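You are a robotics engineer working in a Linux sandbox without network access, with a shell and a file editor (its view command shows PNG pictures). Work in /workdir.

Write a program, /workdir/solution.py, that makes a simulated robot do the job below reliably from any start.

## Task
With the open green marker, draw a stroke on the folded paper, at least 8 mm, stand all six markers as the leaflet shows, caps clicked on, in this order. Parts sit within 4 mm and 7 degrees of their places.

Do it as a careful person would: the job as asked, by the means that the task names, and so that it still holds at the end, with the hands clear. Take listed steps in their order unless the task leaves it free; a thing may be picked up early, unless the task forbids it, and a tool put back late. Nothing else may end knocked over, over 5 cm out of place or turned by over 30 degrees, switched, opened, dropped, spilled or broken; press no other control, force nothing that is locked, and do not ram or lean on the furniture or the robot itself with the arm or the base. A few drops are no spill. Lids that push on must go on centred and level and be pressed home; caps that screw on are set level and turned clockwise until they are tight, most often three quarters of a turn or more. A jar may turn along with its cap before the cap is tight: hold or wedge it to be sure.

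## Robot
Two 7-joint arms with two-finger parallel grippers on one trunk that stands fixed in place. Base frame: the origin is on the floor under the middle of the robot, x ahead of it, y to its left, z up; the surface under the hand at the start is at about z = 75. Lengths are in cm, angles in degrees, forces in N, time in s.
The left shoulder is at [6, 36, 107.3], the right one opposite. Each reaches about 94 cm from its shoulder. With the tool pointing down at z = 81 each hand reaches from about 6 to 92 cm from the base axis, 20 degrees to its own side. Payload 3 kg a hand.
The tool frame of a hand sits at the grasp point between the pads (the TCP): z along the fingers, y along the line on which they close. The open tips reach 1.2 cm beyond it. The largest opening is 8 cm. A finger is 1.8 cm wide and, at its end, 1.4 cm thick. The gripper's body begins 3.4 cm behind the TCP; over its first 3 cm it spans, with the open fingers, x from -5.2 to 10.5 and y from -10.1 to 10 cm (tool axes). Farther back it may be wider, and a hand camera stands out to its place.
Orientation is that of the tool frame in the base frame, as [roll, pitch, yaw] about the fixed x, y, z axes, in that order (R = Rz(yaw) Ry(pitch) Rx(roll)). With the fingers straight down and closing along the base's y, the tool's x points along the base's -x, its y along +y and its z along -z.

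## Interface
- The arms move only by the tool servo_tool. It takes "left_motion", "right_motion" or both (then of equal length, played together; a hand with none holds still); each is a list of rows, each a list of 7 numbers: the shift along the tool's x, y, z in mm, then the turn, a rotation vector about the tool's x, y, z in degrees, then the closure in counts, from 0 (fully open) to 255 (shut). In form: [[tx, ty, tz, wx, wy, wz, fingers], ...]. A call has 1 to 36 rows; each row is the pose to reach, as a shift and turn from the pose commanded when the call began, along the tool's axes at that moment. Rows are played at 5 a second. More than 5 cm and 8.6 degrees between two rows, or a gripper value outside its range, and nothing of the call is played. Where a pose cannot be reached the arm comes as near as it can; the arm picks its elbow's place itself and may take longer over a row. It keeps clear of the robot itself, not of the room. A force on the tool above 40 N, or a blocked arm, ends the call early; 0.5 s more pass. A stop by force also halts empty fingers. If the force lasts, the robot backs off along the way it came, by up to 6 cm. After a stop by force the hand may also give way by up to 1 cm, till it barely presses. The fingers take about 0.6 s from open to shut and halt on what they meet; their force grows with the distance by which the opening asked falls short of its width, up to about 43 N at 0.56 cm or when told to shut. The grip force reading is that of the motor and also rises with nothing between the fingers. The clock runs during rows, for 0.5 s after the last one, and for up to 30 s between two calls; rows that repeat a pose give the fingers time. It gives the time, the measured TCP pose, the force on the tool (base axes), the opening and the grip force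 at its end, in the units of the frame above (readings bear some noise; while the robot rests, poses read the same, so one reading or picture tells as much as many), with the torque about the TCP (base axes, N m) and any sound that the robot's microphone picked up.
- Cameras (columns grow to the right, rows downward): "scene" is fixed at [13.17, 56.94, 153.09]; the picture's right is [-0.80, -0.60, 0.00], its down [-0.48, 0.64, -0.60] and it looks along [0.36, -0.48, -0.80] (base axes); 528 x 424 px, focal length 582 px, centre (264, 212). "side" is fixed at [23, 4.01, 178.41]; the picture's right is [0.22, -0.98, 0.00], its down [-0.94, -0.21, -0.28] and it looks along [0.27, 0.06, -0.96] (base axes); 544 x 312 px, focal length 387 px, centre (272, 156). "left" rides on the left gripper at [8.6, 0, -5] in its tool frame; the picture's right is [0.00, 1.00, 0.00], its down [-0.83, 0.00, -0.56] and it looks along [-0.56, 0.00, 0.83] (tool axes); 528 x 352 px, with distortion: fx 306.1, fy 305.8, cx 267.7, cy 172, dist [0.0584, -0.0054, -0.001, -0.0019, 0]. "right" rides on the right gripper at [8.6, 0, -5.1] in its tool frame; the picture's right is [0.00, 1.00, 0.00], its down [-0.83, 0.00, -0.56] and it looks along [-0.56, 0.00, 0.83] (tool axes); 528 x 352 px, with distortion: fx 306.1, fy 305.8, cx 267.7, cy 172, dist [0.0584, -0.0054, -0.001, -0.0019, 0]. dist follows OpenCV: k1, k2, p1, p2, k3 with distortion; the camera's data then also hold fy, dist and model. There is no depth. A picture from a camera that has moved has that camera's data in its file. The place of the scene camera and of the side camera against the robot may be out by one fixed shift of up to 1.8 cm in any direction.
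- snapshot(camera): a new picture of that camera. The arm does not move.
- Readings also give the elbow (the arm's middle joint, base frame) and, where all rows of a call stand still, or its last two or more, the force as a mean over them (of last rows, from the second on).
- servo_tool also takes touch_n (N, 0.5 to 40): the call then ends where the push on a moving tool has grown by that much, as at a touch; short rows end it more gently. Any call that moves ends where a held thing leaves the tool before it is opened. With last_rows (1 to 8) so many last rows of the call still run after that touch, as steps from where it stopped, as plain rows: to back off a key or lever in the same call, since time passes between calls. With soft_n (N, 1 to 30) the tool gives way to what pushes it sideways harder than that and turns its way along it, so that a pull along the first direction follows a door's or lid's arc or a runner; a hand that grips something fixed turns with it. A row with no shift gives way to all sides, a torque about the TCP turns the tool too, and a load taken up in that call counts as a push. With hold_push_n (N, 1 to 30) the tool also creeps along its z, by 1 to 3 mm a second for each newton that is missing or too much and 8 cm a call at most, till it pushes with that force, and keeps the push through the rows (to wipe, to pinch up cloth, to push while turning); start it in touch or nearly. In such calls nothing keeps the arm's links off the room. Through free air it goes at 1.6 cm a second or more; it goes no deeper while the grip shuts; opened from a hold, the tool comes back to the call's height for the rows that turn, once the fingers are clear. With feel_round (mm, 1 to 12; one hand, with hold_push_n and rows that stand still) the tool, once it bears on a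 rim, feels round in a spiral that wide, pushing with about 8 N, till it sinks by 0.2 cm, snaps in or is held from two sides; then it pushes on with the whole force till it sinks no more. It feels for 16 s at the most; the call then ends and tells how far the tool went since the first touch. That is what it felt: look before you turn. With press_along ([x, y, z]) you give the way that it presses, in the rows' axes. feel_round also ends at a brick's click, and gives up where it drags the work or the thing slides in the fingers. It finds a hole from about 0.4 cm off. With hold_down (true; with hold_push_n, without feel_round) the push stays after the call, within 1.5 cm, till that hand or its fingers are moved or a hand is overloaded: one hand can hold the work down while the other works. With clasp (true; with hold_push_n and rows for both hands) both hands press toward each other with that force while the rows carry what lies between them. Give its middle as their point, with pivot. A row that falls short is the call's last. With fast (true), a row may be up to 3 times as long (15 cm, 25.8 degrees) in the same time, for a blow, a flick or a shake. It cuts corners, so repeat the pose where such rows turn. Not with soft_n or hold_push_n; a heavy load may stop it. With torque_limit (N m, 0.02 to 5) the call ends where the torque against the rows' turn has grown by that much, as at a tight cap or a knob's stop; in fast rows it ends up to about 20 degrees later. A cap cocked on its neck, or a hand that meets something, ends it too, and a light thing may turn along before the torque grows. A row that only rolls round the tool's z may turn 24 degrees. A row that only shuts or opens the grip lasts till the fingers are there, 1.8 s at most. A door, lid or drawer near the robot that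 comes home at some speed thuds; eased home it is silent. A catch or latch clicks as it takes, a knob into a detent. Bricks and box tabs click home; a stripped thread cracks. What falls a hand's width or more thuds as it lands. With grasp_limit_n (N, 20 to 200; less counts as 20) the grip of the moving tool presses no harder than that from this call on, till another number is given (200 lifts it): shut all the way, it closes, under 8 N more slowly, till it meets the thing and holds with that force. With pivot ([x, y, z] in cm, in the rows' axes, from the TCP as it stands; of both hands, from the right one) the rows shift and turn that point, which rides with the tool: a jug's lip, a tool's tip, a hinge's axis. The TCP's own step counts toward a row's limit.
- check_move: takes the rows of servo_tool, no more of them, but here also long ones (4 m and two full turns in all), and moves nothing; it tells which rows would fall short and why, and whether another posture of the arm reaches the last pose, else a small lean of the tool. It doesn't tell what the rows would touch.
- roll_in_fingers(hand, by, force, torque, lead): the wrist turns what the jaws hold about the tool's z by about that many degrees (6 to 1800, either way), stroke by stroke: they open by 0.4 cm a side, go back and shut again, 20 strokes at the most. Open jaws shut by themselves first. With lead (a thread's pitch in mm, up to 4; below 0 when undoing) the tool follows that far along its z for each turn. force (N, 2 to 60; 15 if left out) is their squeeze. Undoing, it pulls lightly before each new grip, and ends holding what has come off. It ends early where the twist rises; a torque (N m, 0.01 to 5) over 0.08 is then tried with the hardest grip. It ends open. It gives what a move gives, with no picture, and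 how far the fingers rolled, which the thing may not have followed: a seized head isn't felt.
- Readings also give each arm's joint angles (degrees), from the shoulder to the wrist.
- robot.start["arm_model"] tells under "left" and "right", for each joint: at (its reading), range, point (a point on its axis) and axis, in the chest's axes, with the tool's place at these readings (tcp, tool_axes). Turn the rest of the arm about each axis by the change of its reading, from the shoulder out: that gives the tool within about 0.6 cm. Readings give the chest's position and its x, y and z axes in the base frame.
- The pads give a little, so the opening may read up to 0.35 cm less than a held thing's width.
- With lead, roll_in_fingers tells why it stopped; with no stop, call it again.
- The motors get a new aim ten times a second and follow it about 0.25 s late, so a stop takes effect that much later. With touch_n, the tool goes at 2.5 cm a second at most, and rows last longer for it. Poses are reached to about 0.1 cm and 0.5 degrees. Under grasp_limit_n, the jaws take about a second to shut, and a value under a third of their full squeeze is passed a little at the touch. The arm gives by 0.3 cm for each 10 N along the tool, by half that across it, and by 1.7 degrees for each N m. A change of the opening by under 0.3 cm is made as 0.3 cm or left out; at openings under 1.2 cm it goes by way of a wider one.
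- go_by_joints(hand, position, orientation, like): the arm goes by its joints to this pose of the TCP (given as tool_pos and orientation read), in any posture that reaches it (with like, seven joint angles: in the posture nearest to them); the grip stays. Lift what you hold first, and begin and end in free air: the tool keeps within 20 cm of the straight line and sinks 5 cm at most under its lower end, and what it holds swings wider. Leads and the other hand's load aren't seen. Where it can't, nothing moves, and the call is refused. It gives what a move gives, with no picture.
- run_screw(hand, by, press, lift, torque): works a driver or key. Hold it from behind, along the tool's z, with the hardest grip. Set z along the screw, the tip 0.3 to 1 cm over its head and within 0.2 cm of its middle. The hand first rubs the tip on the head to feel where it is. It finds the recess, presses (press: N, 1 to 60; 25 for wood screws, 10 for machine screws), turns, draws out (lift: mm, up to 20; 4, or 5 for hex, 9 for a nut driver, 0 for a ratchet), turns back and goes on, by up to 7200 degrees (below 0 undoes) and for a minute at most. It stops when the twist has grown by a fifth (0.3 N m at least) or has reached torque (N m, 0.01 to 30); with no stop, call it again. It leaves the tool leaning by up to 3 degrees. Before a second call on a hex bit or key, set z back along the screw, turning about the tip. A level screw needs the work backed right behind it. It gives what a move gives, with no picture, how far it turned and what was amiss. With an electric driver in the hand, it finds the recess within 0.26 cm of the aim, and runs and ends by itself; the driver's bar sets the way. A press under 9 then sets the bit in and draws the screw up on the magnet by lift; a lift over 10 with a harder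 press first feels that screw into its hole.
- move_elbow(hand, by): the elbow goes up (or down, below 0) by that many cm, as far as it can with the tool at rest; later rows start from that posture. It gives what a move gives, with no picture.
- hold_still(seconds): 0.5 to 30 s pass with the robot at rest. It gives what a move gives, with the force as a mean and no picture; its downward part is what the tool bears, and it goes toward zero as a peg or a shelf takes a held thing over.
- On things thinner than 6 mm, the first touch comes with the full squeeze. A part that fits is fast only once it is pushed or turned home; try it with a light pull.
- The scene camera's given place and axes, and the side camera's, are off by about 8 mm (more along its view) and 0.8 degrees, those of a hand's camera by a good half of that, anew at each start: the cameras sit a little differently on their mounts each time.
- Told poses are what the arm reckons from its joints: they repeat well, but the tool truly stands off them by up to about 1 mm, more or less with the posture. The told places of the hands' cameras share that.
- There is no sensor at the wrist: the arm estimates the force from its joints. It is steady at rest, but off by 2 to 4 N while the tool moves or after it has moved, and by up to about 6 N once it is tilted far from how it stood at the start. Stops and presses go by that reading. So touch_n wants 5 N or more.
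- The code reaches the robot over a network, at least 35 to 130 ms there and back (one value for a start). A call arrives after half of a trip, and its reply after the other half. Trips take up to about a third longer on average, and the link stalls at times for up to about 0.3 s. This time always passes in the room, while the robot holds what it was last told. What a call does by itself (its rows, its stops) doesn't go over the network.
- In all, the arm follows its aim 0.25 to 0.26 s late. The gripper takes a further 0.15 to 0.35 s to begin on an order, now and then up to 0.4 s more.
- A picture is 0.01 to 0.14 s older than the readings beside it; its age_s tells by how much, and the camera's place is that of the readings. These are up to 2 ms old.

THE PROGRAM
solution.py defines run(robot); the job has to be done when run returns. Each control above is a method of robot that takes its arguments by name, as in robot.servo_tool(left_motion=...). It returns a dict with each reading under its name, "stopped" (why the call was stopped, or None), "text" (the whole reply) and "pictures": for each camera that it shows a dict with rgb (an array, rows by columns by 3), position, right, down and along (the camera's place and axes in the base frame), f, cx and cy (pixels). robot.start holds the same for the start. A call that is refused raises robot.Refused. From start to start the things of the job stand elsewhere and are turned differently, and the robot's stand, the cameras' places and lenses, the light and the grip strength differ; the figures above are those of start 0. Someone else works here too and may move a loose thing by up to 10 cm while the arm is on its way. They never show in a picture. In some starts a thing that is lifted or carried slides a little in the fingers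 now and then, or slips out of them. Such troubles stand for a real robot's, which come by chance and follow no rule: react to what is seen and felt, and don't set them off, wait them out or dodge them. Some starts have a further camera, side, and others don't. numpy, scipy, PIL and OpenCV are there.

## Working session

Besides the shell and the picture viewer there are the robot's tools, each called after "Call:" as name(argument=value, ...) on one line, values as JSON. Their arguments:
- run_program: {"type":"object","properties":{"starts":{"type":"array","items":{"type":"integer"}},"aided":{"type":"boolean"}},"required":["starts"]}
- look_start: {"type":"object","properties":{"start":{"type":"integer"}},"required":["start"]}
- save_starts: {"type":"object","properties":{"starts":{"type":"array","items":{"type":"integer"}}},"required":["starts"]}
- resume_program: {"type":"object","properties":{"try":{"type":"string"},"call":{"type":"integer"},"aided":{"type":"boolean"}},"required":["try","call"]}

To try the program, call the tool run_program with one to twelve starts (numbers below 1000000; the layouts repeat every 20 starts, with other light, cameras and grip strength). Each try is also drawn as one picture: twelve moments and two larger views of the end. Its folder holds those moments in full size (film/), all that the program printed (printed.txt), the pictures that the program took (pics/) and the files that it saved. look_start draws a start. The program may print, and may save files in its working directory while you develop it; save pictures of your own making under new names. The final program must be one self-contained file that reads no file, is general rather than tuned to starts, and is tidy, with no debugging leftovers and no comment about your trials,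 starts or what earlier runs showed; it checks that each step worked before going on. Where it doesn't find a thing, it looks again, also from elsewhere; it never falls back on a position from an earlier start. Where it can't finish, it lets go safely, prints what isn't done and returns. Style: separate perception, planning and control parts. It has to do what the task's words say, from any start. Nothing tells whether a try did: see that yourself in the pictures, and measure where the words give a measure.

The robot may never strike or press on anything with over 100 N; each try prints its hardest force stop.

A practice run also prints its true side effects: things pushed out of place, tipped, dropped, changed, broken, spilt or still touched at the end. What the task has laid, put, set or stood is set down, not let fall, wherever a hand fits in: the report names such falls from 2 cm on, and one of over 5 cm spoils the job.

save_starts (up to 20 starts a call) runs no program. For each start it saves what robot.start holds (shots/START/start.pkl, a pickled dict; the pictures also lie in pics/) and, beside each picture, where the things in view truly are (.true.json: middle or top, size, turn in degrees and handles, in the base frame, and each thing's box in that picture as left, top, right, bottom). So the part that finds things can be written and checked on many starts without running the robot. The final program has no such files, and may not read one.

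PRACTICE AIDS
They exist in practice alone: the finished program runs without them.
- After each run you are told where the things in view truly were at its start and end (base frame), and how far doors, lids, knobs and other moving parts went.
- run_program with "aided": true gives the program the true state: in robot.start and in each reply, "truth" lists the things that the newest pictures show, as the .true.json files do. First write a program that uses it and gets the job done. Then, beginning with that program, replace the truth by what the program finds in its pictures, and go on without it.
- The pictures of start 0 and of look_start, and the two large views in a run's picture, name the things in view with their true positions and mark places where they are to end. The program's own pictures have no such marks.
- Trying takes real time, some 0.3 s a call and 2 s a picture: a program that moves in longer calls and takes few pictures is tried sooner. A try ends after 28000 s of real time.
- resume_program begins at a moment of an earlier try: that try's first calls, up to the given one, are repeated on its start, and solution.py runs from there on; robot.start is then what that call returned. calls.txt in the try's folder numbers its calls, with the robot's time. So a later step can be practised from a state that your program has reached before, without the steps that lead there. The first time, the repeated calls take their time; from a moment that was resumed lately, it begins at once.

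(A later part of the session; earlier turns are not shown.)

View /workdir/runs/021_start105/film.png

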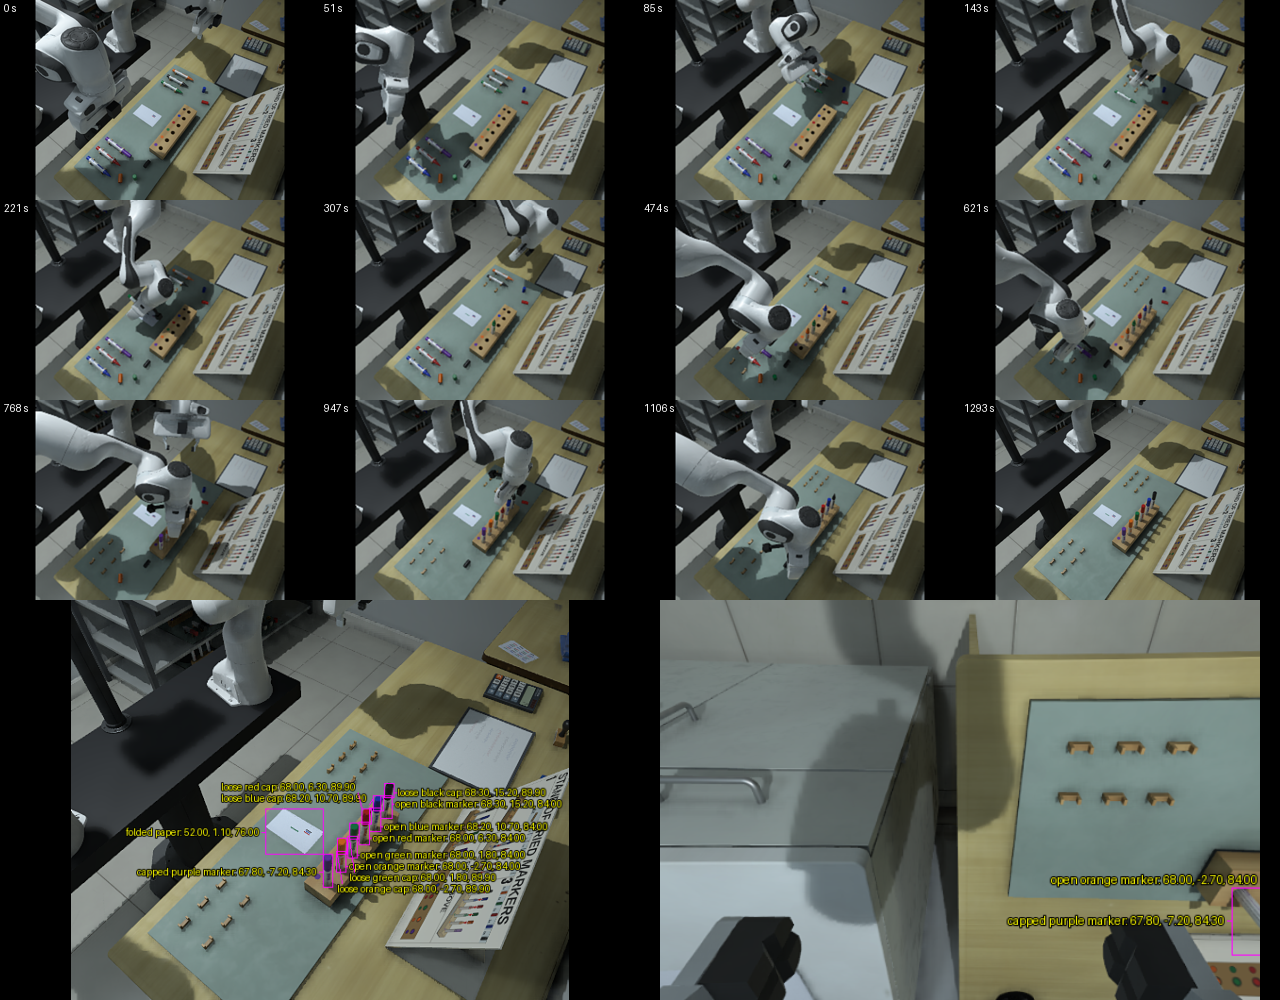

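```bash
cd /workdir && ls && wc -l src/*.py && cat dev/build.sh && ls runs | tail -30 && grep -n "LOG(" src/*.py | wc -l
```

```text
dev
pics
runs
shots
solution.py
src
start0
tt.py
   265 src/10_common.py
   301 src/20_see.py
   286 src/22_parts.py
    80 src/24_flat.py
   239 src/30_plan.py
   311 src/32_grasp.py
   187 src/40_control.py
   321 src/45_observe.py
   312 src/50_job.py
  2302 total
#!/bin/bash
cd /workdir
python3 - "$@" <<'P'
import glob,sys
parts=[open(f).read().strip('\n') for f in sorted(glob.glob('src/*.py'))+sys.argv[1:]]
open('solution.py','w').write('\n\n\n'.join(parts)+'\n')
P
python3 -c "import ast;ast.parse(open('/workdir/solution.py').read())" && wc -l solution.py
017_start24
018_start24
018_start33
018_start40
018_start42
018_start45
018_start47
018_start51
018_start58
019_start58
019_start62
019_start63
019_start70
019_start72
019_start75
019_start76
019_start79
020_start63
020_start70
020_start76
020_start81
020_start84
020_start87
020_start89
020_start94
021_start105
021_start108
021_start112
021_start117
021_start94
7
```

```bash
cd /workdir && cat src/10_common.py src/40_control.py
```

```text
"""Draws a stroke with the green marker, stands the six markers behind their dots and caps them.

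Lengths are in cm, angles in degrees, forces in N. A pose is a 4 x 4 matrix in the base frame.
The parts are: geometry and sizes, perception, planning, control, and the job itself.
"""
import itertools
import re
import warnings
from dataclasses import dataclass, field, replace

import cv2
import numpy as np
from scipy.ndimage import gaussian_filter1d, grey_opening, uniform_filter1d
from scipy.optimize import least_squares
from scipy.spatial.transform import Rotation

# ======================================================================================
# Geometry and sizes
# ======================================================================================

HANDS = ("left", "right")
SIDE = {"left": 1.0, "right": -1.0}
OTHER = {"left": "right", "right": "left"}
COLOURS = ("black", "blue", "red", "green", "orange", "purple")
UP = np.array([0.0, 0.0, 1.0])

STAND_HALF = np.array([3.5, 14.0, 2.1])
HOLE_PITCH = 4.5
HOLE_OFFSET = 0.6
HOLE_DEPTH = 3.0
DOT_OFFSET = -2.0
DOT_RADIUS = 0.7
CAP_SEAT = 11.1
BOARD_HALF = np.array([16.0, 38.0])
BOARD_THICKNESS = 0.9
BOARD_OFFSET = -9.0
PAPER_SIZE = (12.4, 7.4)
PAPER_THICKNESS = 0.15
LEAFLET_WIDTH = 42.0
LEAFLET_LEAN = 19.0
LENGTH = {"open": 13.8, "capped": 14.5, "cap": 3.4}
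RADIUS = 0.8
FINGER_REACH = 1.1
FINGER_WIDTH = 1.8
FULL_OPENING = 8.0
CAMERA_PLACE = (8.6, 0.0, -5.0)


def unit(v):
    v = np.asarray(v, float)
    return v / np.maximum(np.linalg.norm(v, axis=-1, keepdims=True), 1e-9)


def norm(v):
    return float(np.linalg.norm(v))


def angle_between(a, b):
    return float(np.degrees(np.arccos(np.clip(unit(a) @ unit(b), -1, 1))))


def heading(v):
    return float(np.degrees(np.arctan2(v[1], v[0])))


def turn(axis, degrees):
    return Rotation.from_rotvec(unit(axis) * degrees, degrees=True).as_matrix()


def level(yaw):
    """The level unit vector with that heading."""
    return np.array([np.cos(np.radians(yaw)), np.sin(np.radians(yaw)), 0.0])


def swing(a, b):
    """The smallest rotation that takes direction a to direction b."""
    return turn(np.cross(a, b), angle_between(a, b))


def axes_along(axis):
    """A rotation whose third column is the given direction."""
    side = unit(np.cross(axis, np.eye(3)[np.argmin(np.abs(axis))]))
    return np.column_stack([side, np.cross(axis, side), axis])


def pose_of(position, rotation=None):
    pose = np.eye(4)
    pose[:3, 3] = position
    if rotation is not None:
        pose[:3, :3] = rotation
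    return pose


def inverse(pose):
    return pose_of(-pose[:3, :3].T @ pose[:3, 3], pose[:3, :3].T)


def apply(pose, points):
    return np.asarray(points, float) @ pose[:3, :3].T + pose[:3, 3]


def shifted(pose, by):
    return pose_of(pose[:3, 3] + by, pose[:3, :3])


def nearer_hand(point):
    return "left" if point[1] >= 0 else "right"


def tool_rotation(yaw, tilt=0.0):
    """Fingers down with the camera looking toward yaw; tilt swings the fingers that way too."""
    return turn(UP, yaw) @ turn([0, 1, 0], -tilt) @ np.diag([-1.0, 1.0, -1.0])


@dataclass(frozen=True, eq=False)
class Part:
    """A marker or a cap. Its axis runs from the end that goes down to the end that stays up."""
    kind: str
    colour: str
    centre: np.ndarray
    axis: np.ndarray

    @property
    def name(self):
        return self.colour + (" cap" if self.kind == "cap" else " marker")

    @property
    def length(self):
        return LENGTH[self.kind]

    @property
    def upright(self):
        return abs(self.axis[2]) > 0.7

    @property
    def foot(self):
        return self.at(0.0)

    @property
    def top(self):
        return self.at(self.length)

    @property
    def spine(self):
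        return self.at(np.linspace(0.5, self.length - 0.5, 3 + int(self.length)))

    @property
    def solid(self):
        return rod(self.at(0.5), self.at(self.length - 0.5), RADIUS)

    @property
    def lowest(self):
        rise = abs(self.axis[2])
        return self.centre[2] - rise * self.length / 2 - RADIUS * np.sqrt(max(0, 1 - rise ** 2))

    def at(self, distance):
        """The point on the axis at that distance from the foot."""
        return self.centre + np.multiply.outer(distance - self.length / 2, self.axis)

    def moved(self, pose):
        return replace(self, centre=apply(pose, self.centre), axis=pose[:3, :3] @ self.axis)


def with_cap(marker):
    return replace(marker, kind="capped", centre=marker.at(LENGTH["capped"] / 2))


@dataclass(frozen=True, eq=False)
class Stand:
    """The pose lies in the middle of the top face; its x points from the dots to the holes."""
    pose: np.ndarray
    order: tuple

    def spot(self, colour, offset):
        return apply(self.pose, [offset, (2.5 - self.order.index(colour)) * HOLE_PITCH, 0.0])

    def dot(self, colour):
        return self.spot(colour, DOT_OFFSET)

    def hole(self, colour):
        return self.spot(colour, HOLE_OFFSET)

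    @property
    def yaw(self):
        return heading(self.pose[:3, 0])

    @property
    def board(self):
        """The middle of the board's top face, as long as the stand has not been moved on it."""
        return self.pose @ pose_of([BOARD_OFFSET, 0, -2 * STAND_HALF[2]])


@dataclass(frozen=True, eq=False)
class Paper:
    """The pose's x runs along the long side. `paleness` lies between that of the paper and the board."""
    pose: np.ndarray
    paleness: float

    def distance(self, points):
        return Solid(self.pose, np.array([*PAPER_SIZE, 0]) / 2).distance(points)


@dataclass(frozen=True, eq=False)
class Solid:
    """A box with rounded edges."""
    pose: np.ndarray
    half: np.ndarray
    radius: float = 0.0

    def distance(self, points):
        out = np.abs((points - self.pose[:3, 3]) @ self.pose[:3, :3]) - self.half
        inside = np.minimum(np.maximum(np.maximum(out[..., 0], out[..., 1]), out[..., 2]), 0)
        out = np.maximum(out, 0)
        return np.sqrt(np.einsum("...i,...i", out, out)) + inside - self.radius


def rod(a, b, radius):
    return Solid(pose_of((a + b) / 2, axes_along(unit(b - a))), np.array([0, 0, norm(b - a) / 2]), radius)


def cradle_under(marker, floor):
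    """The two saddles on which a marker lies, each a base between two cheeks."""
    frame = pose_of([*marker.foot[:2], floor], turn(UP, heading(marker.axis)))
    return [Solid(frame @ pose_of([x, y, height]), np.array([0.45, width, height])) for x in (2.5, 9.5)
            for y, width, height in ((-1.1, 0.15, 0.85), (0, 1.1, 0.35), (1.1, 0.15, 0.85))]


@dataclass
class World:
    """What is known of the work place."""
    floor: float = 76.0
    board: np.ndarray = None
    stand: Stand = None
    leaflet: Solid = None
    paper: Paper = None
    cradles: dict = field(default_factory=dict)
    parts: dict = field(default_factory=dict)

    def solids(self, without=()):
        found = [part.solid for name, part in self.parts.items() if name not in without]
        if self.stand is not None:
            found.append(Solid(shifted(self.stand.pose, -UP * STAND_HALF[2]), STAND_HALF))
        if self.leaflet is not None:
            found.append(self.leaflet)
        return sum(self.cradles.values(), found)

    def fence(self):
        """The room beside and behind the board that the arms leave to furniture and other things."""
        if self.board is None:
            return []
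        return [Solid(self.board @ pose_of([*(BOARD_HALF + margin + 100) * way, 0]), np.array([100, 100, height]))
                for way, margin, height in (((0, -1), 12, 13), ((0, 1), 12, 13), ((1, 0), 24, 18), ((1, 0), 34, 100))]

    def inland(self, points):
        """How far points lie inside the front and the side edges of the board."""
        x, y, _ = apply(inverse(self.board), points).T
        return np.minimum(x + BOARD_HALF[0], BOARD_HALF[1] - np.abs(y))

    def near_board(self, point):
        x, y, _ = apply(inverse(self.board), point)
        return -BOARD_HALF[0] - 4 < x < BOARD_HALF[0] + 14 and abs(y) < BOARD_HALF[1] + 6.5


class Setback(Exception):
    """A step did not work and has to be begun again."""
# ======================================================================================
# Control
# ======================================================================================

class Arms:
    """Moves the arms and keeps their latest readings."""
    ROW_TIME = 0.2
    MOST_ROWS = 36
    TOUCH = 9.0
    BUMP = 10.0
    FIRM_PUSH = 33.0

    def __init__(self, robot):
        self.robot = robot
        self.reading = robot.start
        self.closure = {hand: 0.0 for hand in HANDS}
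        self.held = {hand: None for hand in HANDS}
        self.clicks = 0

    def pose(self, hand):
        rotation = Rotation.from_euler("xyz", self.reading[hand + "_orientation"], degrees=True)
        return pose_of(self.reading[hand + "_tool_pos"], rotation.as_matrix())

    def joints(self, hand):
        return np.array(self.reading[hand + "_joint angles"], float)

    def opening(self, hand):
        return self.reading[hand + "_gripper_width"]

    def is_empty(self, hand):
        """Whether the fingers have shut on nothing."""
        return self.opening(hand) < 0.35

    def force(self, hand):
        return np.array(self.reading[hand + "_wrist_force"], float)

    def note(self, reply):
        """Takes in a reply and tells whether the call ran to its end."""
        self.reading = {**self.reading, **reply}
        self.clicks += bool(re.search("heard.*(snap|click)", reply["text"]))
        return reply["stopped"] is None

    def settle(self, seconds=0.5):
        self.note(self.robot.hold_still(seconds=seconds))

    def play(self, hand, steps, **limits):
        rows = [[float(v) for v in step] + [self.closure[hand]] for step in steps]
        return self.note(self.robot.servo_tool(**{hand + "_motion": rows}, **limits))

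    def step(self, hand, change, speed, **limits):
        """Moves straight by a change of pose given in the tool frame, at a speed in cm/s."""
        twist = Rotation.from_matrix(change[:3, :3]).as_rotvec(degrees=True)
        count = max(1, norm(change[:3, 3]) / (speed * self.ROW_TIME), norm(twist) / 6)
        calls = int(np.ceil(count / (self.MOST_ROWS - 2)))
        rows = int(np.ceil(count / calls))
        shift = change[:3, 3] / calls
        for _ in range(calls):
            whole = np.concatenate([10 * shift, twist / calls])
            if not self.play(hand, [whole * min(k, rows) / rows for k in range(1, rows + 3)], **limits):
                return False
            shift = turn(twist, norm(twist) / calls).T @ shift
        return True

    def move(self, hand, pose, speed=10.0, **limits):
        return self.step(hand, inverse(self.pose(hand)) @ pose, speed, **limits)

    def shift(self, hand, by, speed=10.0, **limits):
        return self.step(hand, pose_of(self.pose(hand)[:3, :3].T @ by), speed, **limits)

    def move_exactly(self, hand, pose, speed=6.0, **limits):
        for _ in range(4):
            if not self.move(hand, pose, speed, **limits):
                return False
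            rest = inverse(self.pose(hand)) @ pose
            if norm(rest[:3, 3]) < 0.06 and np.degrees(Rotation.from_matrix(rest[:3, :3]).magnitude()) < 0.3:
                break
        return True

    def creep(self, hand, pose):
        """Goes to a pose close to other things, so slowly that it can stop softly at a touch."""
        if not self.move_exactly(hand, pose, 1.8, touch_n=self.BUMP):
            raise Setback("the %s hand met something on its way" % hand)

    def feel(self, hand, way, distance, speed):
        """Goes along a direction until something is in the way, and returns how far short it stayed.

        The force is only an estimate, so a touch counts when it is felt twice at the same place.
        """
        goal, rest = self.pose(hand)[:3, 3] @ way + distance, distance
        for _ in range(6):
            free = self.shift(hand, rest * way, speed, touch_n=self.TOUCH)
            before, rest = rest, goal - self.pose(hand)[:3, 3] @ way
            if free or rest < 0.15 or before - rest < 0.15:
                break
        return rest

    def press(self, hand, way):
        """Pushes ever harder until there is a click, and eases off. True if it clicked."""
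        clicks, start, asked = self.clicks, self.pose(hand)[:3, 3] @ way, 0.0
        while self.clicks == clicks and -self.force(hand) @ way < self.FIRM_PUSH and asked < 3.2:
            if not self.shift(hand, 0.22 * way, 0.6):
                return self.clicks > clicks
            asked += 0.22
        self.shift(hand, (self.pose(hand)[:3, 3] @ way - start - asked) * way, 2.0)
        return self.clicks > clicks

    def swing_to(self, hand, pose, joints):
        """Goes by the joints. False if the robot finds no way."""
        with warnings.catch_warnings():
            warnings.simplefilter("ignore")
            angles = Rotation.from_matrix(pose[:3, :3]).as_euler("xyz", degrees=True)
        try:
            reply = self.robot.go_by_joints(hand=hand, position=pose[:3, 3].tolist(),
                                            orientation=angles.tolist(), like=joints.tolist())
        except self.robot.Refused:
            return False
        if not self.note(reply):
            raise Setback("the arm was stopped on its way")
        return True

    def set_opening(self, hand, opening):
        self.closure[hand] = float(np.clip(255 * (1 - opening / FULL_OPENING), 0, 255))
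        self.play(hand, np.zeros((2, 6)))


class Mover:
    """Takes one hand at a time to a pose by a clear way, while the other waits aside."""

    def __init__(self, arms, planner):
        self.arms = arms
        self.planner = planner
        self.parked = set()

    def go(self, hand, pose, then=()):
        """Goes to a pose in a posture that also suits the following ones. False if there is no way."""
        if self.arms.held[OTHER[hand]] is None:
            self.park(OTHER[hand])
        return self.travel(hand, [pose, *then])

    def park(self, hand):
        if hand not in self.parked and self.travel(hand, [pose_of([38, 44 * SIDE[hand], 108], tool_rotation(0))]):
            self.parked.add(hand)

    def step_aside(self, hand, spot):
        """Takes a hand to its own side of a spot, where it does not hide it, and keeps its load low."""
        pose = self.arms.pose(hand)
        if not self.go(hand, shifted(pose, [0, spot[1] + 27 * SIDE[hand] - pose[1, 3], 0])):
            self.park(hand)

    def travel(self, hand, poses):
        """Swings to over the first pose and comes down; where there is no way for that, from higher up."""
        arms, planner = self.arms, self.planner
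        for lift in (0, 8):
            way = planner.approach(hand, poses, planner.shape(hand), planner.arm_solids(OTHER[hand]), lift)
            if way is None or planner.room(hand, way[1], planner.shape(hand))[0] < 0.4:
                break
            _, goal, rise = way
            self.parked.discard(hand)
            self.withdraw(hand)
            if lift:
                arms.shift(hand, lift * UP)
            stops = planner.route(hand, goal)
            if stops is not None and all(self.swing(hand, stop) for stop in stops):
                if rise:
                    arms.creep(hand, poses[0])
                return True
        return False

    def swing(self, hand, posture, splits=3):
        """Goes to a posture by the joints; where the robot finds no way, in two halves."""
        if self.arms.swing_to(hand, self.planner.arms[hand].forward(posture)[0][0], posture):
            return True
        halfway = (self.arms.joints(hand) + posture) / 2
        return splits > 0 and self.swing(hand, halfway, splits - 1) and self.swing(hand, posture, splits - 1)

    def withdraw(self, hand):
        """Brings the hand into free air: straight up, if need be after drawing it back."""
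        pose, shape = self.arms.pose(hand), self.planner.shape(hand)
        for back in (0, 3, 6, 10):
            clear = pose @ pose_of([0, 0, -back])
            rise = self.planner.headroom(clear, shape)
            if rise is not None:
                if back:
                    self.arms.move(hand, clear, 5.0)
                if rise:
                    self.arms.shift(hand, rise * UP, 6.0)
                return
```

```bash
cd /workdir && cat src/30_plan.py src/45_observe.py
```

```text
# ======================================================================================
# Planning
# ======================================================================================

FREE_AIR = 1.5
MOST_STRAIN = 7.5


def box_points(low, high, step):
    """Points on the faces of a box."""
    counts = 1 + np.ceil(np.subtract(high, low) / step - 1e-6).astype(int)
    ticks = [np.linspace(a, b, count) for a, b, count in zip(low, high, counts)]
    grid = np.stack(np.meshgrid(*ticks, indexing="ij"), -1).reshape(-1, 3)
    return grid[(np.isclose(grid, low) | np.isclose(grid, high)).any(1)]


def balls(points, radius):
    points = np.asarray(points, float)
    return np.column_stack([points, np.full(len(points), radius)])


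PALM = np.vstack([
    balls(box_points([-1.8, -10.0, -11.5], [1.8, 10.0, -3.7], 1.7), 0.6),
    balls(box_points([-5.2, -1.8, -9.0], [-2.8, 1.8, -4.9], 1.8), 0.4),
    balls([[9.5, 0, -6.9]], 2.7),
    balls([[4.0, 0, -9.4], [6.2, 0, -8.6]], 1.3),
    balls([[0, 0, -14.5], [0, 0, -20.0], [0, 0, -25.0]], 5.6),
    balls([[0, 6.5, -14.0], [0, -6.5, -13.0]], 3.8)])
FINGER = np.vstack([
    balls(box_points([-0.9, 0.0, -0.9], [0.9, 1.4, FINGER_REACH], (0.45, 0.7, 1.0)), 0.0),
    balls([[x, y, z] for x in (-0.8, 0.8) for y, z in ((1.7, -1.9), (2.3, -2.9))], 0.3)])


def hand_balls(opening, held=None):
    """The hand, and what it holds, as balls in the tool frame."""
    finger = FINGER + [0, opening / 2, 0, 0]
    found = [PALM, finger, finger * [1, -1, 1, 1]]
    if held is not None:
        found.append(balls(held.at(np.linspace(0.6, held.length - 0.7, int(held.length))), RADIUS))
    return np.vstack(found)


class Kinematics:
    """Forward and inverse kinematics of one arm, for many postures at once."""
    LEVER = 25.0

    def __init__(self, model, chest):
        self.rest = np.array(model["at"], float)
        self.low, self.high = np.array(model["range"], float).T
        self.points = apply(chest, model["point"])
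        self.axes = unit(np.array(model["axis"]) @ chest[:3, :3].T)
        rotation = Rotation.from_matrix(np.array(model["tool_axes"]).T).as_matrix()
        self.tool = chest @ pose_of(model["tcp"], rotation)
        self.cross = np.array([np.cross(np.eye(3), a) for a in self.axes])

    def forward(self, q):
        """Tool poses, and a point on and the direction of each joint's axis."""
        by = np.radians(np.atleast_2d(q) - self.rest)[..., None, None]
        turns = np.eye(3) + np.sin(by) * self.cross + (1 - np.cos(by)) * (self.cross @ self.cross)
        links = np.tile(np.eye(4), turns.shape[:2] + (1, 1))
        links[..., :3, :3] = turns
        links[..., :3, 3] = self.points - np.einsum("njab,jb->nja", turns, self.points)
        for j in range(1, 7):
            links[:, j] = links[:, j - 1] @ links[:, j]
        points = np.einsum("njab,jb->nja", links[..., :3, :3], self.points) + links[..., :3, 3]
        return links[:, 6] @ self.tool, points, np.einsum("njab,jb->nja", links[..., :3, :3], self.axes)

    def jacobian(self, q):
        tools, points, axes = self.forward(q)
        columns = np.concatenate([np.cross(axes, tools[:, None, :3, 3] - points), self.LEVER * axes], -1)
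        return tools, columns.transpose(0, 2, 1)

    def solve(self, poses, q, rounds=15, relax=0, rows=6):
        """Damped least squares from q. In the first `relax` rounds the joints leave their limits."""
        q = np.array(np.atleast_2d(q), float)
        for k in range(rounds):
            tools, jac = self.jacobian(q)
            twist = Rotation.from_matrix(poses[..., :3, :3] @ tools[:, :3, :3].transpose(0, 2, 1))
            error = np.hstack([poses[..., :3, 3] - tools[:, :3, 3], self.LEVER * twist.as_rotvec()])
            error, jac = error[:, :rows], jac[:, :rows]
            miss = np.linalg.norm(error, axis=1)
            if k >= relax and miss.max() < 0.02:
                break
            drift = -0.5 * ((2 * q - self.low - self.high) / (self.high - self.low)) ** 5 * (k < relax)
            wanted = error * (12 / np.maximum(miss, 12))[:, None] - np.einsum("nij,nj->ni", jac, drift)
            gram = jac @ jac.transpose(0, 2, 1) + np.eye(rows) * (0.2 + np.minimum(miss, 10))[:, None, None]
            step = np.einsum("nij,ni->nj", jac, np.linalg.solve(gram, wanted[..., None])[..., 0]) + drift
            q = np.clip(q + np.degrees(step), self.low + 4, self.high - 4)
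        return q, miss < 0.06

    def strain(self, q):
        """How awkward postures are: near a joint's limit, near a singularity, or with a low elbow."""
        q = np.atleast_2d(q)
        room = np.minimum(q - self.low, self.high - q)
        weakest = np.linalg.svd(self.jacobian(q)[1], compute_uv=False)[:, -1]
        elbow = self.forward(q)[1][:, 3, 2] - self.points[0, 2]
        return (4 * (np.maximum(0, 1 - room / 25) ** 2).sum(1) + 6 * np.maximum(0, 1 - weakest / 7) ** 2
                + 2 * np.maximum(0, 1 - elbow / 14) ** 2 + (q[:, 2] / 100) ** 2 + (q[:, 0] / 140) ** 2)


class Planner:
    """Finds clear postures and ways for the arms. `state` tells where they are and what they hold."""

    def __init__(self, start, world, state):
        chest = pose_of(start["chest position"], Rotation.from_matrix(np.array(start["chest axes"]).T).as_matrix())
        self.arms = {hand: Kinematics(start["arm_model"][hand], chest) for hand in HANDS}
        self.world = world
        self.state = state
        self.random = np.random.default_rng(0)

    def shape(self, hand):
        return hand_balls(self.state.opening(hand), self.state.held[hand])

    def arm_solids(self, hand):
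        tools, points, _ = self.arms[hand].forward(self.state.joints(hand))
        tool, points = tools[0], points[0]
        found = [rod(points[0] - 30 * UP, points[0], 11), rod(points[0], points[3], 11), rod(points[3], points[4], 11),
                 rod(apply(tool, [0, 0, -26]), apply(tool, [0, 0, -14]), 7),
                 Solid(tool @ pose_of([0, 0, -8]), np.array([2, 10, 4]), 1.5),
                 Solid(tool @ pose_of([3, 0, -7]), np.array([8, 1.5, 2]), 1.5),
                 Solid(tool @ pose_of([0, 0, -1]), np.array([1, 2 + self.state.opening(hand) / 2, 2]), 1.5)]
        if self.state.held[hand] is not None:
            held = self.state.held[hand].moved(tool)
            found.append(rod(held.foot, held.top, 2))
        return found

    def gap(self, centres, radii, solids, floor):
        """The least room round each set of balls."""
        least = (centres[..., 2] - radii - floor).min(-1)
        middle = centres.mean((0, 1))
        spread = (np.linalg.norm(centres - middle, axis=-1) + radii).max()
        for solid in solids + self.world.fence():
            if solid.distance(middle) < spread + 4:
                least = np.minimum(least, (solid.distance(centres) - radii).min(-1))
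        return least

    def hand_gap(self, poses, shape, without=(), floor=None, more=()):
        poses = np.reshape(poses, (-1, 4, 4))
        centres = shape[:, :3] @ poses[:, :3, :3].transpose(0, 2, 1) + poses[:, None, :3, 3]
        return self.gap(centres, shape[:, 3], self.world.solids(without) + list(more),
                        self.world.floor if floor is None else floor)

    def arm_gap(self, hand, q, more=()):
        tools, points, axes = self.arms[hand].forward(q)
        elbow, wrist = points[:, 3], points[:, 4]
        back = axes[:, 4] * np.sign(np.einsum("ni,ni->n", axes[:, 4], elbow - wrist))[:, None]
        centres = np.stack([elbow, wrist + 28 * back, wrist + 19 * back, wrist]
                           + [wrist + k * back + s * axes[:, 5] for k in (0, 9) for s in (-7.5, 7.5)], 1)
        radii = np.array([12, 8, 9, 7, 6.5, 6.5, 6, 6])
        room = self.gap(centres, radii, self.world.solids() + list(more), self.world.floor)
        trunk = rod(self.arms[hand].points[0] - 30 * UP, self.arms[hand].points[0], 11)
        rim = np.array([[11, 0, -7, 1], [0, 10, -7, 1], [0, -10, -7, 1], [-5, 0, -7, 1], [0, 0, -29, 1]])
        own = trunk.distance(np.einsum("nij,kj->nki", tools[:, :3], rim)).min(1) - 2
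        return np.minimum(room, np.minimum(own, trunk.distance(wrist) - 8))

    def room(self, hand, q, shape):
        other = self.arm_solids(OTHER[hand])
        return np.minimum(self.arm_gap(hand, q, other),
                          self.hand_gap(self.arms[hand].forward(q)[0], shape, more=other))

    def posture(self, hand, poses, near=None, more=()):
        """The best posture at the first pose from which the arm can go on through the others.

        Returns its cost and its joint angles, or None.
        """
        arm = self.arms[hand]
        near = self.state.joints(hand) if near is None else near
        spread = self.random.uniform(-1, 1, (28, 7)) * [55, 30, 45, 20, 140, 50, 150]
        seeds = np.vstack([near, near + spread[:5] * 0.3, [15, 25, 0, 125, 0, 60, -45] + spread[5:]])
        first, good = arm.solve(poses[0], seeds, rounds=45, relax=28)
        first = q = first[good]
        cost = np.zeros(len(q))
        for pose in poses:
            if not len(q):
                return None
            before = q
            q, good = arm.solve(pose, q)
            good &= (self.arm_gap(hand, q, more) > 0.5) & (np.abs(q - before).max(1) < 60)
            cost = np.maximum(cost, arm.strain(q))
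            first, q, cost = first[good], q[good], cost[good]
        if not len(q):
            return None
        cost = cost + np.linalg.norm((first - near) * [1, 1, 1, 1, 0.8, 0.8, 0.4], axis=1) / 200
        return float(cost.min()), first[np.argmin(cost)]

    def route(self, hand, goal):
        """Postures that lead to the goal by straight, clear joint moves; a load stays low and over the board."""
        arm, shape = self.arms[hand], self.shape(hand)
        ends = np.array([self.state.joints(hand), goal])
        a, b = arm.forward(ends)[0][:, :3, 3]
        need = min(FREE_AIR, self.room(hand, ends, shape).min()) - 0.4
        stray, nearest = 12.0, 0.0
        if self.state.held[hand] is not None:
            stray, nearest = 4.0, min(a[0], b[0], self.world.board[0, 3] - BOARD_HALF[0] + 6)
        count = int(np.clip(np.abs(ends[1] - ends[0]).max() / 5 + norm(b - a) / 2.5, 6, 60))
        t = np.linspace(0, 1, count)[:, None]
        hump = np.minimum(1, 5 * np.minimum(t, 1 - t))
        for back, rise in ((0, 0), (0, 4), (7, 3), (0, 9), (8, 9), (0, 15), (10, 15), (-8, 12), (5, 24)):
            line = np.tile(np.eye(4), (count, 1, 1))
            line[:, :3, 3] = a + t * (b - a) + hump * [-back, 0, rise]
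            line[:, 0, 3] = np.maximum(line[:, 0, 3], nearest)
            path = arm.solve(line, ends[0] + t * (ends[1] - ends[0]), rows=3)[0]
            path[[0, -1]] = ends
            if self.room(hand, path, shape).min() >= need and np.abs(np.diff(path, axis=0)).max() < 35:
                return self.shorten(hand, path, shape, need, stray)
        return None

    def shorten(self, hand, path, shape, need, stray):
        arm = self.arms[hand]
        line = arm.forward(path)[0][:, :3, 3]
        stops, i = [], 0
        while i < len(path) - 1:
            j = len(path) - 1
            while j > i + 1:
                cut = np.linspace(path[i], path[j], j - i + 1)
                at = arm.forward(cut)[0][:, :3, 3]
                if (np.linalg.norm(at - line[i:j + 1], axis=1).max() < stray
                        and at[:, 2].min() > min(at[0, 2], at[-1, 2]) - 3
                        and self.room(hand, cut, shape).min() >= need):
                    break
                j = i + max(1, int((j - i) * 0.7))
            stops.append(path[j])
            i = j
        return stops

    def headroom(self, pose, shape):
        """How far the hand has to rise from a pose to be in free air, or None if that way is blocked."""
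        rises = np.arange(0.0, 22.0, 1.5)
        gaps = self.hand_gap([shifted(pose, r * UP) for r in rises], shape)
        free = np.flatnonzero(gaps >= FREE_AIR + 0.5)
        if not len(free) or gaps[:free[0] + 1].min() < min(0.3, gaps[0] - 0.1):
            return None
        return rises[free[0]]

    def approach(self, hand, poses, shape, more=(), lift=0.0):
        """The way down to the first pose from `lift` over free air: its cost, first posture and height."""
        rise = self.headroom(poses[0], shape)
        found = rise is not None and self.posture(hand, [shifted(poses[0], (rise + lift) * UP), *poses], more=more)
        return (*found, rise + lift) if found and found[0] < MOST_STRAIN else None
# ======================================================================================
# Looking round: brings the cameras to their views and keeps the world up to date
# ======================================================================================

class Observer:
    """A part is worth a closer look, or counts as found, where LIKELY or FOUND of its outline shows.

    Caps are looked at from the RANGES in turn, as the hand's shadow falls elsewhere from each.
    """
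    LIKELY = 0.38
    FOUND = 0.5
    RANGES = (17, 24, 30)
    ALL_ROUND = ((26, -110, 20, 0), (25, -60, 35, 0), (24, 0, 45, 10), (24, 0, 45, -10), (22, -25, 15, -10),
                 (22, 0, 10, 10), (25, 50, 25, 0), (26, 100, 5, 0), (26, 170, -20, 10), (28, 180, -50, -10))

    def __init__(self, robot, mover, world):
        self.robot = robot
        self.mover = mover
        self.arms = mover.arms
        self.world = world
        self.mounts = {hand: [inverse(self.arms.pose(hand)) @ told_pose(robot.start["pictures"][hand])] for hand in HANDS}
        self.cameras = {hand: Camera(self.mounts[hand][0]) for hand in HANDS}
        self.dot_order = None
        self.loose = {}
        self.sureness = {}
        self.lost = {}
        self.laid = {}
        self.ranges = self.RANGES

    def snap(self, hand):
        self.arms.settle()
        data = self.robot.snapshot(camera=hand)["pictures"][hand]
        self.mounts[hand].append(inverse(self.arms.pose(hand)) @ told_pose(data))
        mean = np.mean(self.mounts[hand], axis=0)
        self.cameras[hand].mount = pose_of(mean[:3, 3], Rotation.from_matrix(mean[:3, :3]).as_matrix())
        return Picture(data, self.cameras[hand], self.arms.opening(hand))

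    def view(self, hand, target, options, solids=()):
        """A picture of the target from the first (distance, yaw, slant) that is free, or None."""
        camera, planner = self.cameras[hand], self.mover.planner
        for option in options:
            pose = camera.tool_for_view(target, *option)
            if (planner.hand_gap(pose, planner.shape(hand))[0] > 0.7
                    and in_sight((pose @ camera.mount)[:3, 3], target - 0.7 * UP, solids) and self.mover.go(hand, pose)):
                return self.snap(hand)
        return None

    def overview(self, hand, target, distance=36):
        return self.view(hand, target, [(distance, 0, 5), (distance + 5, 0, 18), (distance, 0, -15), (distance, 180, 10)])

    # ---- The stand ----

    def survey(self):
        """Finds the stand and the leaflet, and the true places of both hand cameras."""
        world = self.world
        self.find_stand("left")
        world.board = world.stand.board
        behind = apply(world.stand.pose, [10, 6, -5])
        picture = self.view("left", behind, [(d, world.stand.yaw, slant) for d in (44, 50) for slant in (30, 15)])
        series = {}
        for hand in ("right", "left"):
            world.leaflet = (picture and spot_leaflet(picture, world.stand)
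                             or leaflet_room(world.stand.pose @ pose_of([8, 0, -5]), 90))
            series[hand] = self.calibrate(hand) or self.calibrate(hand)
            if not series[hand]:
                raise Setback("the %s camera could not be calibrated" % hand)
        fixes, stand, error = calibrate(world.stand, *series.values())
        if error < 0.1:
            self.move_stand(stand)
            for hand, fix in zip(series, fixes):
                self.cameras[hand].fix = fix
        world.board = world.stand.board
        world.floor = world.board[2, 3]
        self.dot_order = world.stand.order

    def find_stand(self, hand):
        world = self.world
        height = world.floor + 2 * STAND_HALF[2]
        places = [(60, 0), (70, 0), (48, 0), (62, -20), (62, 20)]
        for x, y in ([world.stand.pose[:2, 3]] if world.stand else []) + places:
            picture = self.view(hand, np.array([x, y, height]), [(42, 0, 20), (42, 0, 35)])
            stand = picture and spot_stand(picture, height, self.dot_order)
            if stand:
                self.move_stand(stand)
                return picture
        raise Setback("the stand was not found")

    def move_stand(self, stand):
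        """Takes a new place of the stand, and with it of all that stands in it."""
        for name, part in self.world.parts.items():
            if name not in self.loose:
                self.world.parts[name] = part.moved(stand.pose @ inverse(self.world.stand.pose))
        self.world.stand = stand

    def calibrate(self, hand):
        """Fits a camera and the stand to views from all round. Returns the sightings, or None."""
        camera, pictures = self.cameras[hand], [self.find_stand(hand)]
        stand = self.world.stand
        for distance, yaw, slant, aside in self.ALL_ROUND:
            options = [(distance + more, stand.yaw + yaw * SIDE[hand], slant) for more in (0, 6)]
            pictures.append(self.view(hand, apply(stand.pose, [-1, aside * SIDE[hand], 0]), options))
        pictures = [picture for picture in pictures if picture]
        for slack in (1.8, 0.5):
            sightings = [(picture, sight_dots(picture, stand, slack=slack)) for picture in pictures]
            sightings = [sighting for sighting in sightings if len(sighting[1]) >= 3]
            if len(sightings) < max(4, len(pictures) - 4 * slack):
                return None
            (fix,), stand, error = calibrate(stand, sightings)
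            if error > 0.15 * slack:
                return None
            camera.fix = fix
            camera.cast = colour_cast([picture for picture, _ in sightings], stand)
        self.move_stand(stand)
        return sightings

    def watch_stand(self, hand, picture):
        """Measures the stand anew if a picture that ought to show its dots does not."""
        stand, hiding = self.world.stand, self.hiding()
        due = sum(picture.shows(stand.dot(colour) + 1.2 * circle(8), hiding).all() for colour in CHROMA)
        if due >= 2 and stand_change([picture], stand, hiding) is None:
            self.measure_stand(hand)

    def measure_stand(self, hand):
        """Finds the stand anew and measures it from three sides."""
        world, pictures = self.world, [self.find_stand(hand)]
        for yaw in (-40, 40):
            options = [(distance, world.stand.yaw + yaw, slant) for distance in (28, 35, 42) for slant in (20, 5)]
            pictures += filter(None, [self.view(hand, world.stand.pose[:3, 3], options)])
        change = stand_change(pictures, world.stand, self.hiding())
        if change is None:
            raise Setback("the stand could not be measured")
        self.move_stand(nudged(world.stand, change))

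    def hiding(self, without=()):
        """The parts, loose or held, as things that may be in a camera's way."""
        parts = [part for name, part in self.world.parts.items() if name not in without]
        parts += [held.moved(self.arms.pose(hand)) for hand, held in self.arms.held.items() if held]
        return [part.solid for part in parts]

    def see_standing(self, marker, pictures):
        """Whether the pictures show a marker standing in its hole; notes how it leans."""
        marker, share = fit_standing(pictures, marker, self.world.stand, self.world.solids([marker.name]) + self.hiding([marker.name]))
        if share > self.FOUND:
            self.world.parts[marker.name] = marker
        return share > self.FOUND

    def see_place(self, part, pictures):
        """Whether the pictures show the place of a part where it was: the stand, or for a cap its marker."""
        drift = stand_change(pictures, self.world.stand, self.hiding())
        unmoved = drift is not None and norm(drift * [1, 1, 1, 0.15]) < 0.4
        if unmoved:
            self.move_stand(nudged(self.world.stand, drift * [0.25, 0.25, 0, 0.15]))
        standing = part.kind == "cap" and self.see_standing(self.world.parts[part.colour + " marker"], pictures)
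        return standing or unmoved

    def confirm_standing(self, marker):
        """Looks from the front, and if need be from both sides, whether a marker stands in its hole."""
        for yaw in (0, -35, 35):
            options = [(distance, self.world.stand.yaw + yaw, slant) for distance in (22, 28) for slant in (50, 35)]
            picture = self.view(nearer_hand(marker.centre), marker.at(CAP_SEAT), options)
            if picture and self.see_standing(marker, [picture]):
                return True
        return False

    # ---- The paper ----

    def find_paper(self, hand):
        """Finds the paper, and makes sure of the stand behind it."""
        world = self.world
        for x, y in ((-7, 0), (-5, 10), (-5, -10), (-14, 0)):
            picture = self.overview(hand, apply(world.board, [x, y * SIDE[hand], 0]))
            world.paper = picture and spot_paper(picture, world.floor, world.solids())
            if world.paper:
                self.watch_stand(hand, picture)
                return
        raise Setback("the paper was not found")

    # ---- Markers and caps ----

    def around(self, name):
        """The solids round a part. A cap of its colour does not count, as it may be a marker's own end."""
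        return self.world.solids([name, self.loose[name][1] + " cap"])

    def spot(self, picture, name):
        found = spot_parts(picture, *self.loose[name], self.world.floor, self.around(name), name in self.lost)
        return [(part, share) for part, share in found if self.world.near_board(part.centre)]

    def update_loose(self, picture):
        """Notes where the loose parts in a picture lie now, unless they were seen better elsewhere."""
        for name in self.loose:
            known, solids = self.world.parts.get(name), self.around(name)
            if known is None:
                self.sureness[name] = 0.0
            elif picture.shows(known.spine, solids).mean() > 0.8:
                self.sureness[name] = fit_resting([picture], [known], self.world.floor, solids, reach=0.2)[1]
            found = self.spot(picture, name)
            if found and found[0][1] > max(0.62, self.sureness[name] + 0.05):
                self.note(found[0][0])
                self.sureness[name] = found[0][1]

    def note(self, part):
        world = self.world
        if part.kind != "cap":
            raised = part.lowest > world.floor + 0.25
            world.cradles.setdefault(part.name, cradle_under(part, world.floor) if raised else [])
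            cap = world.parts.get(part.colour + " cap")
            if cap and part.solid.distance(cap.centre) < 0.2:
                del world.parts[cap.name]
        world.parts[part.name] = part

    def find(self, name):
        """Finds a loose part and measures it from close by."""
        world = self.world
        places = [apply(world.board, [x, y, 1]) for x, y in
                  ((2, 26), (2, -26), (-2, 0), (14, 0), (-9, 20), (-9, -20), (12, 24), (12, -24), (2, 45), (2, -45))]
        hint = world.parts[name].centre if name in world.parts else self.lost.get(name)
        if hint is not None:
            places = [hint] + sorted(places, key=lambda place: norm(place - hint))
        for place in places:
            picture = self.overview(nearer_hand(place), place)
            if picture is None:
                continue
            self.watch_stand(nearer_hand(place), picture)
            self.update_loose(picture)
            found, refuted = self.spot(picture, name), []
            for guess, share in sorted(found, key=lambda f: hint is not None and norm(f[0].centre - hint) > 2):
                if share > self.LIKELY and all(norm(guess.centre - spot) > 2 for spot in refuted):
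                    part = self.inspect(guess, picture)
                    if part:
                        return part
                    refuted.append(guess.centre)
        raise Setback("the %s was not found" % name)

    def inspect(self, guess, overview):
        """Measures a supposed part from several sides. None if it is no such part."""
        world, hand = self.world, nearer_hand(guess.centre)
        solids, yaw = self.around(guess.name), heading(guess.axis)
        self.note(guess)
        pictures = []
        for side in (-1, 1):
            if guess.kind == "cap":
                across = (yaw + 180) % 180 - 90
                options = [(distance, across + about, side * sense * slant) for distance in self.ranges
                           for slant in (20, 8) for about, sense in ((0, 1), (40, 1), (-40, 1), (180, -1))]
                pictures.append(self.view(hand, guess.centre, options, solids))
            else:
                options = [(distance, about, 8) for distance in (20, 28) for about in (0, 90, 180)]
                pictures.append(self.view(hand, guess.centre + 7 * side * level(yaw + 90), options))
        pictures = [picture for picture in pictures if picture] + [overview] * (guess.kind == "cap")
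        part, share = fit_loose(pictures, guess, world.floor, solids) if pictures else (guess, 0)
        if part.kind == "cap" and share > self.LIKELY:
            part, share = self.orient_cap(hand, part, pictures, solids)
        if share < self.FOUND:
            del world.parts[guess.name]
            self.ranges = self.ranges[1:] + self.ranges[:1]
            return None
        world.parts[part.name], self.ranges = part, self.RANGES
        return part

    def orient_cap(self, hand, cap, pictures, solids):
        """Looks at a cap from both ends to tell which is open. Returns it and the share of its outline found."""
        self.world.parts[cap.name] = cap
        lying = not cap.upright
        for end, about in ((cap.foot, 0), (cap.top, 180)) if lying else ((cap.centre + UP, 0),):
            options = [(distance, heading(cap.axis) * lying + about + aside, slant)
                       for distance, slant in ((12, 56), (12, 47), (14, 40), (20, 38), (24, 22))[2 * (not lying):]
                       for aside in ((0, 20, -20) if lying else (0, 60, -60, 120, -120, 180))]
            pictures += filter(None, [self.view(hand, end, options, solids)])
        if len(pictures) < 3:
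            return cap, 0.0
        cap, _ = fit_resting(pictures, scattered(cap), self.world.floor, solids, 0.5, 0.3)
        votes = sum(hollowness(picture, cap, solids) for picture in pictures)
        laid = self.laid.get(cap.name)
        if laid and norm(laid.centre - cap.centre) < 1.5:
            votes += 1.5 * laid.axis @ cap.axis
        cap = replace(cap, axis=cap.axis if votes >= 0 else -cap.axis)
        return fit_resting(pictures, [cap], self.world.floor, solids, 0.5, 0.2)

    # ---- Parts in the fingers ----

    def check_hold(self, hand):
        """Looks at a held part with the hand's own camera. Returns the picture and whether the part may have slid."""
        picture = self.snap(hand)
        held = self.arms.held[hand]
        if self.arms.is_empty(hand):
            raise Setback("the %s slipped out of the fingers" % held.name)
        if abs(held.axis[1]) > 0.7:
            return picture, False
        seen, share = fit_held(picture, picture.tool, held, (1.0, 0.02, 0.3 if held.kind == "cap" else 15.0))
        ray = unit(held.top - picture.camera.mount[:3, 3])
        slid = share > self.LIKELY and norm(np.cross(seen.top - held.top, ray)) > 0.13
        LOG("  own", seen, norm(np.cross(seen.top - held.top, ray)), slid)
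        if slid:
            self.arms.held[hand] = seen
        return picture, slid or share <= self.LIKELY

    def measure_hold(self, hand):
        """Sees from the side, with the other hand, how a held part leans, and then where it is.

        Returns the pictures, that of the hand's own camera first.
        """
        arms, world = self.arms, self.world
        own, _ = self.check_hold(hand)
        tool, held = arms.pose(hand), arms.held[hand]
        yaw = heading(tool[:3, 1] * tool[1, 1] * SIDE[hand])
        options = [(distance, yaw + aside, slant) for distance in (29, 36) for slant in (72, 60) for aside in (0, -20, 20)]
        side = self.view(OTHER[hand], apply(tool, held.centre), options, world.solids())
        if side is None:
            return [own]
        solids = world.solids() + hand_outline(tool, arms.opening(hand))
        held, share = fit_held(side, tool, held, (1.0, 0.5, 15.0), solids)
        if share < 0.8:
            found = search_held([own, side], tool, arms.held[hand], solids)
            found, its_share = fit_held(side, tool, found, (1.0, 0.5, 15.0), solids)
            if its_share > max(0.65, share + 0.1) and (share < 0.6 or norm(found.foot - held.foot) > 0.8):
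                held, share = found, its_share
        LOG("  side", held)
        if share > self.FOUND:
            seen, share = fit_held(own, own.tool, held, (0.1, 0.1, 0.05))
            arms.held[hand] = seen if share > self.LIKELY and norm(seen.centre - held.centre) < 0.4 else held
        return [own, side]
```

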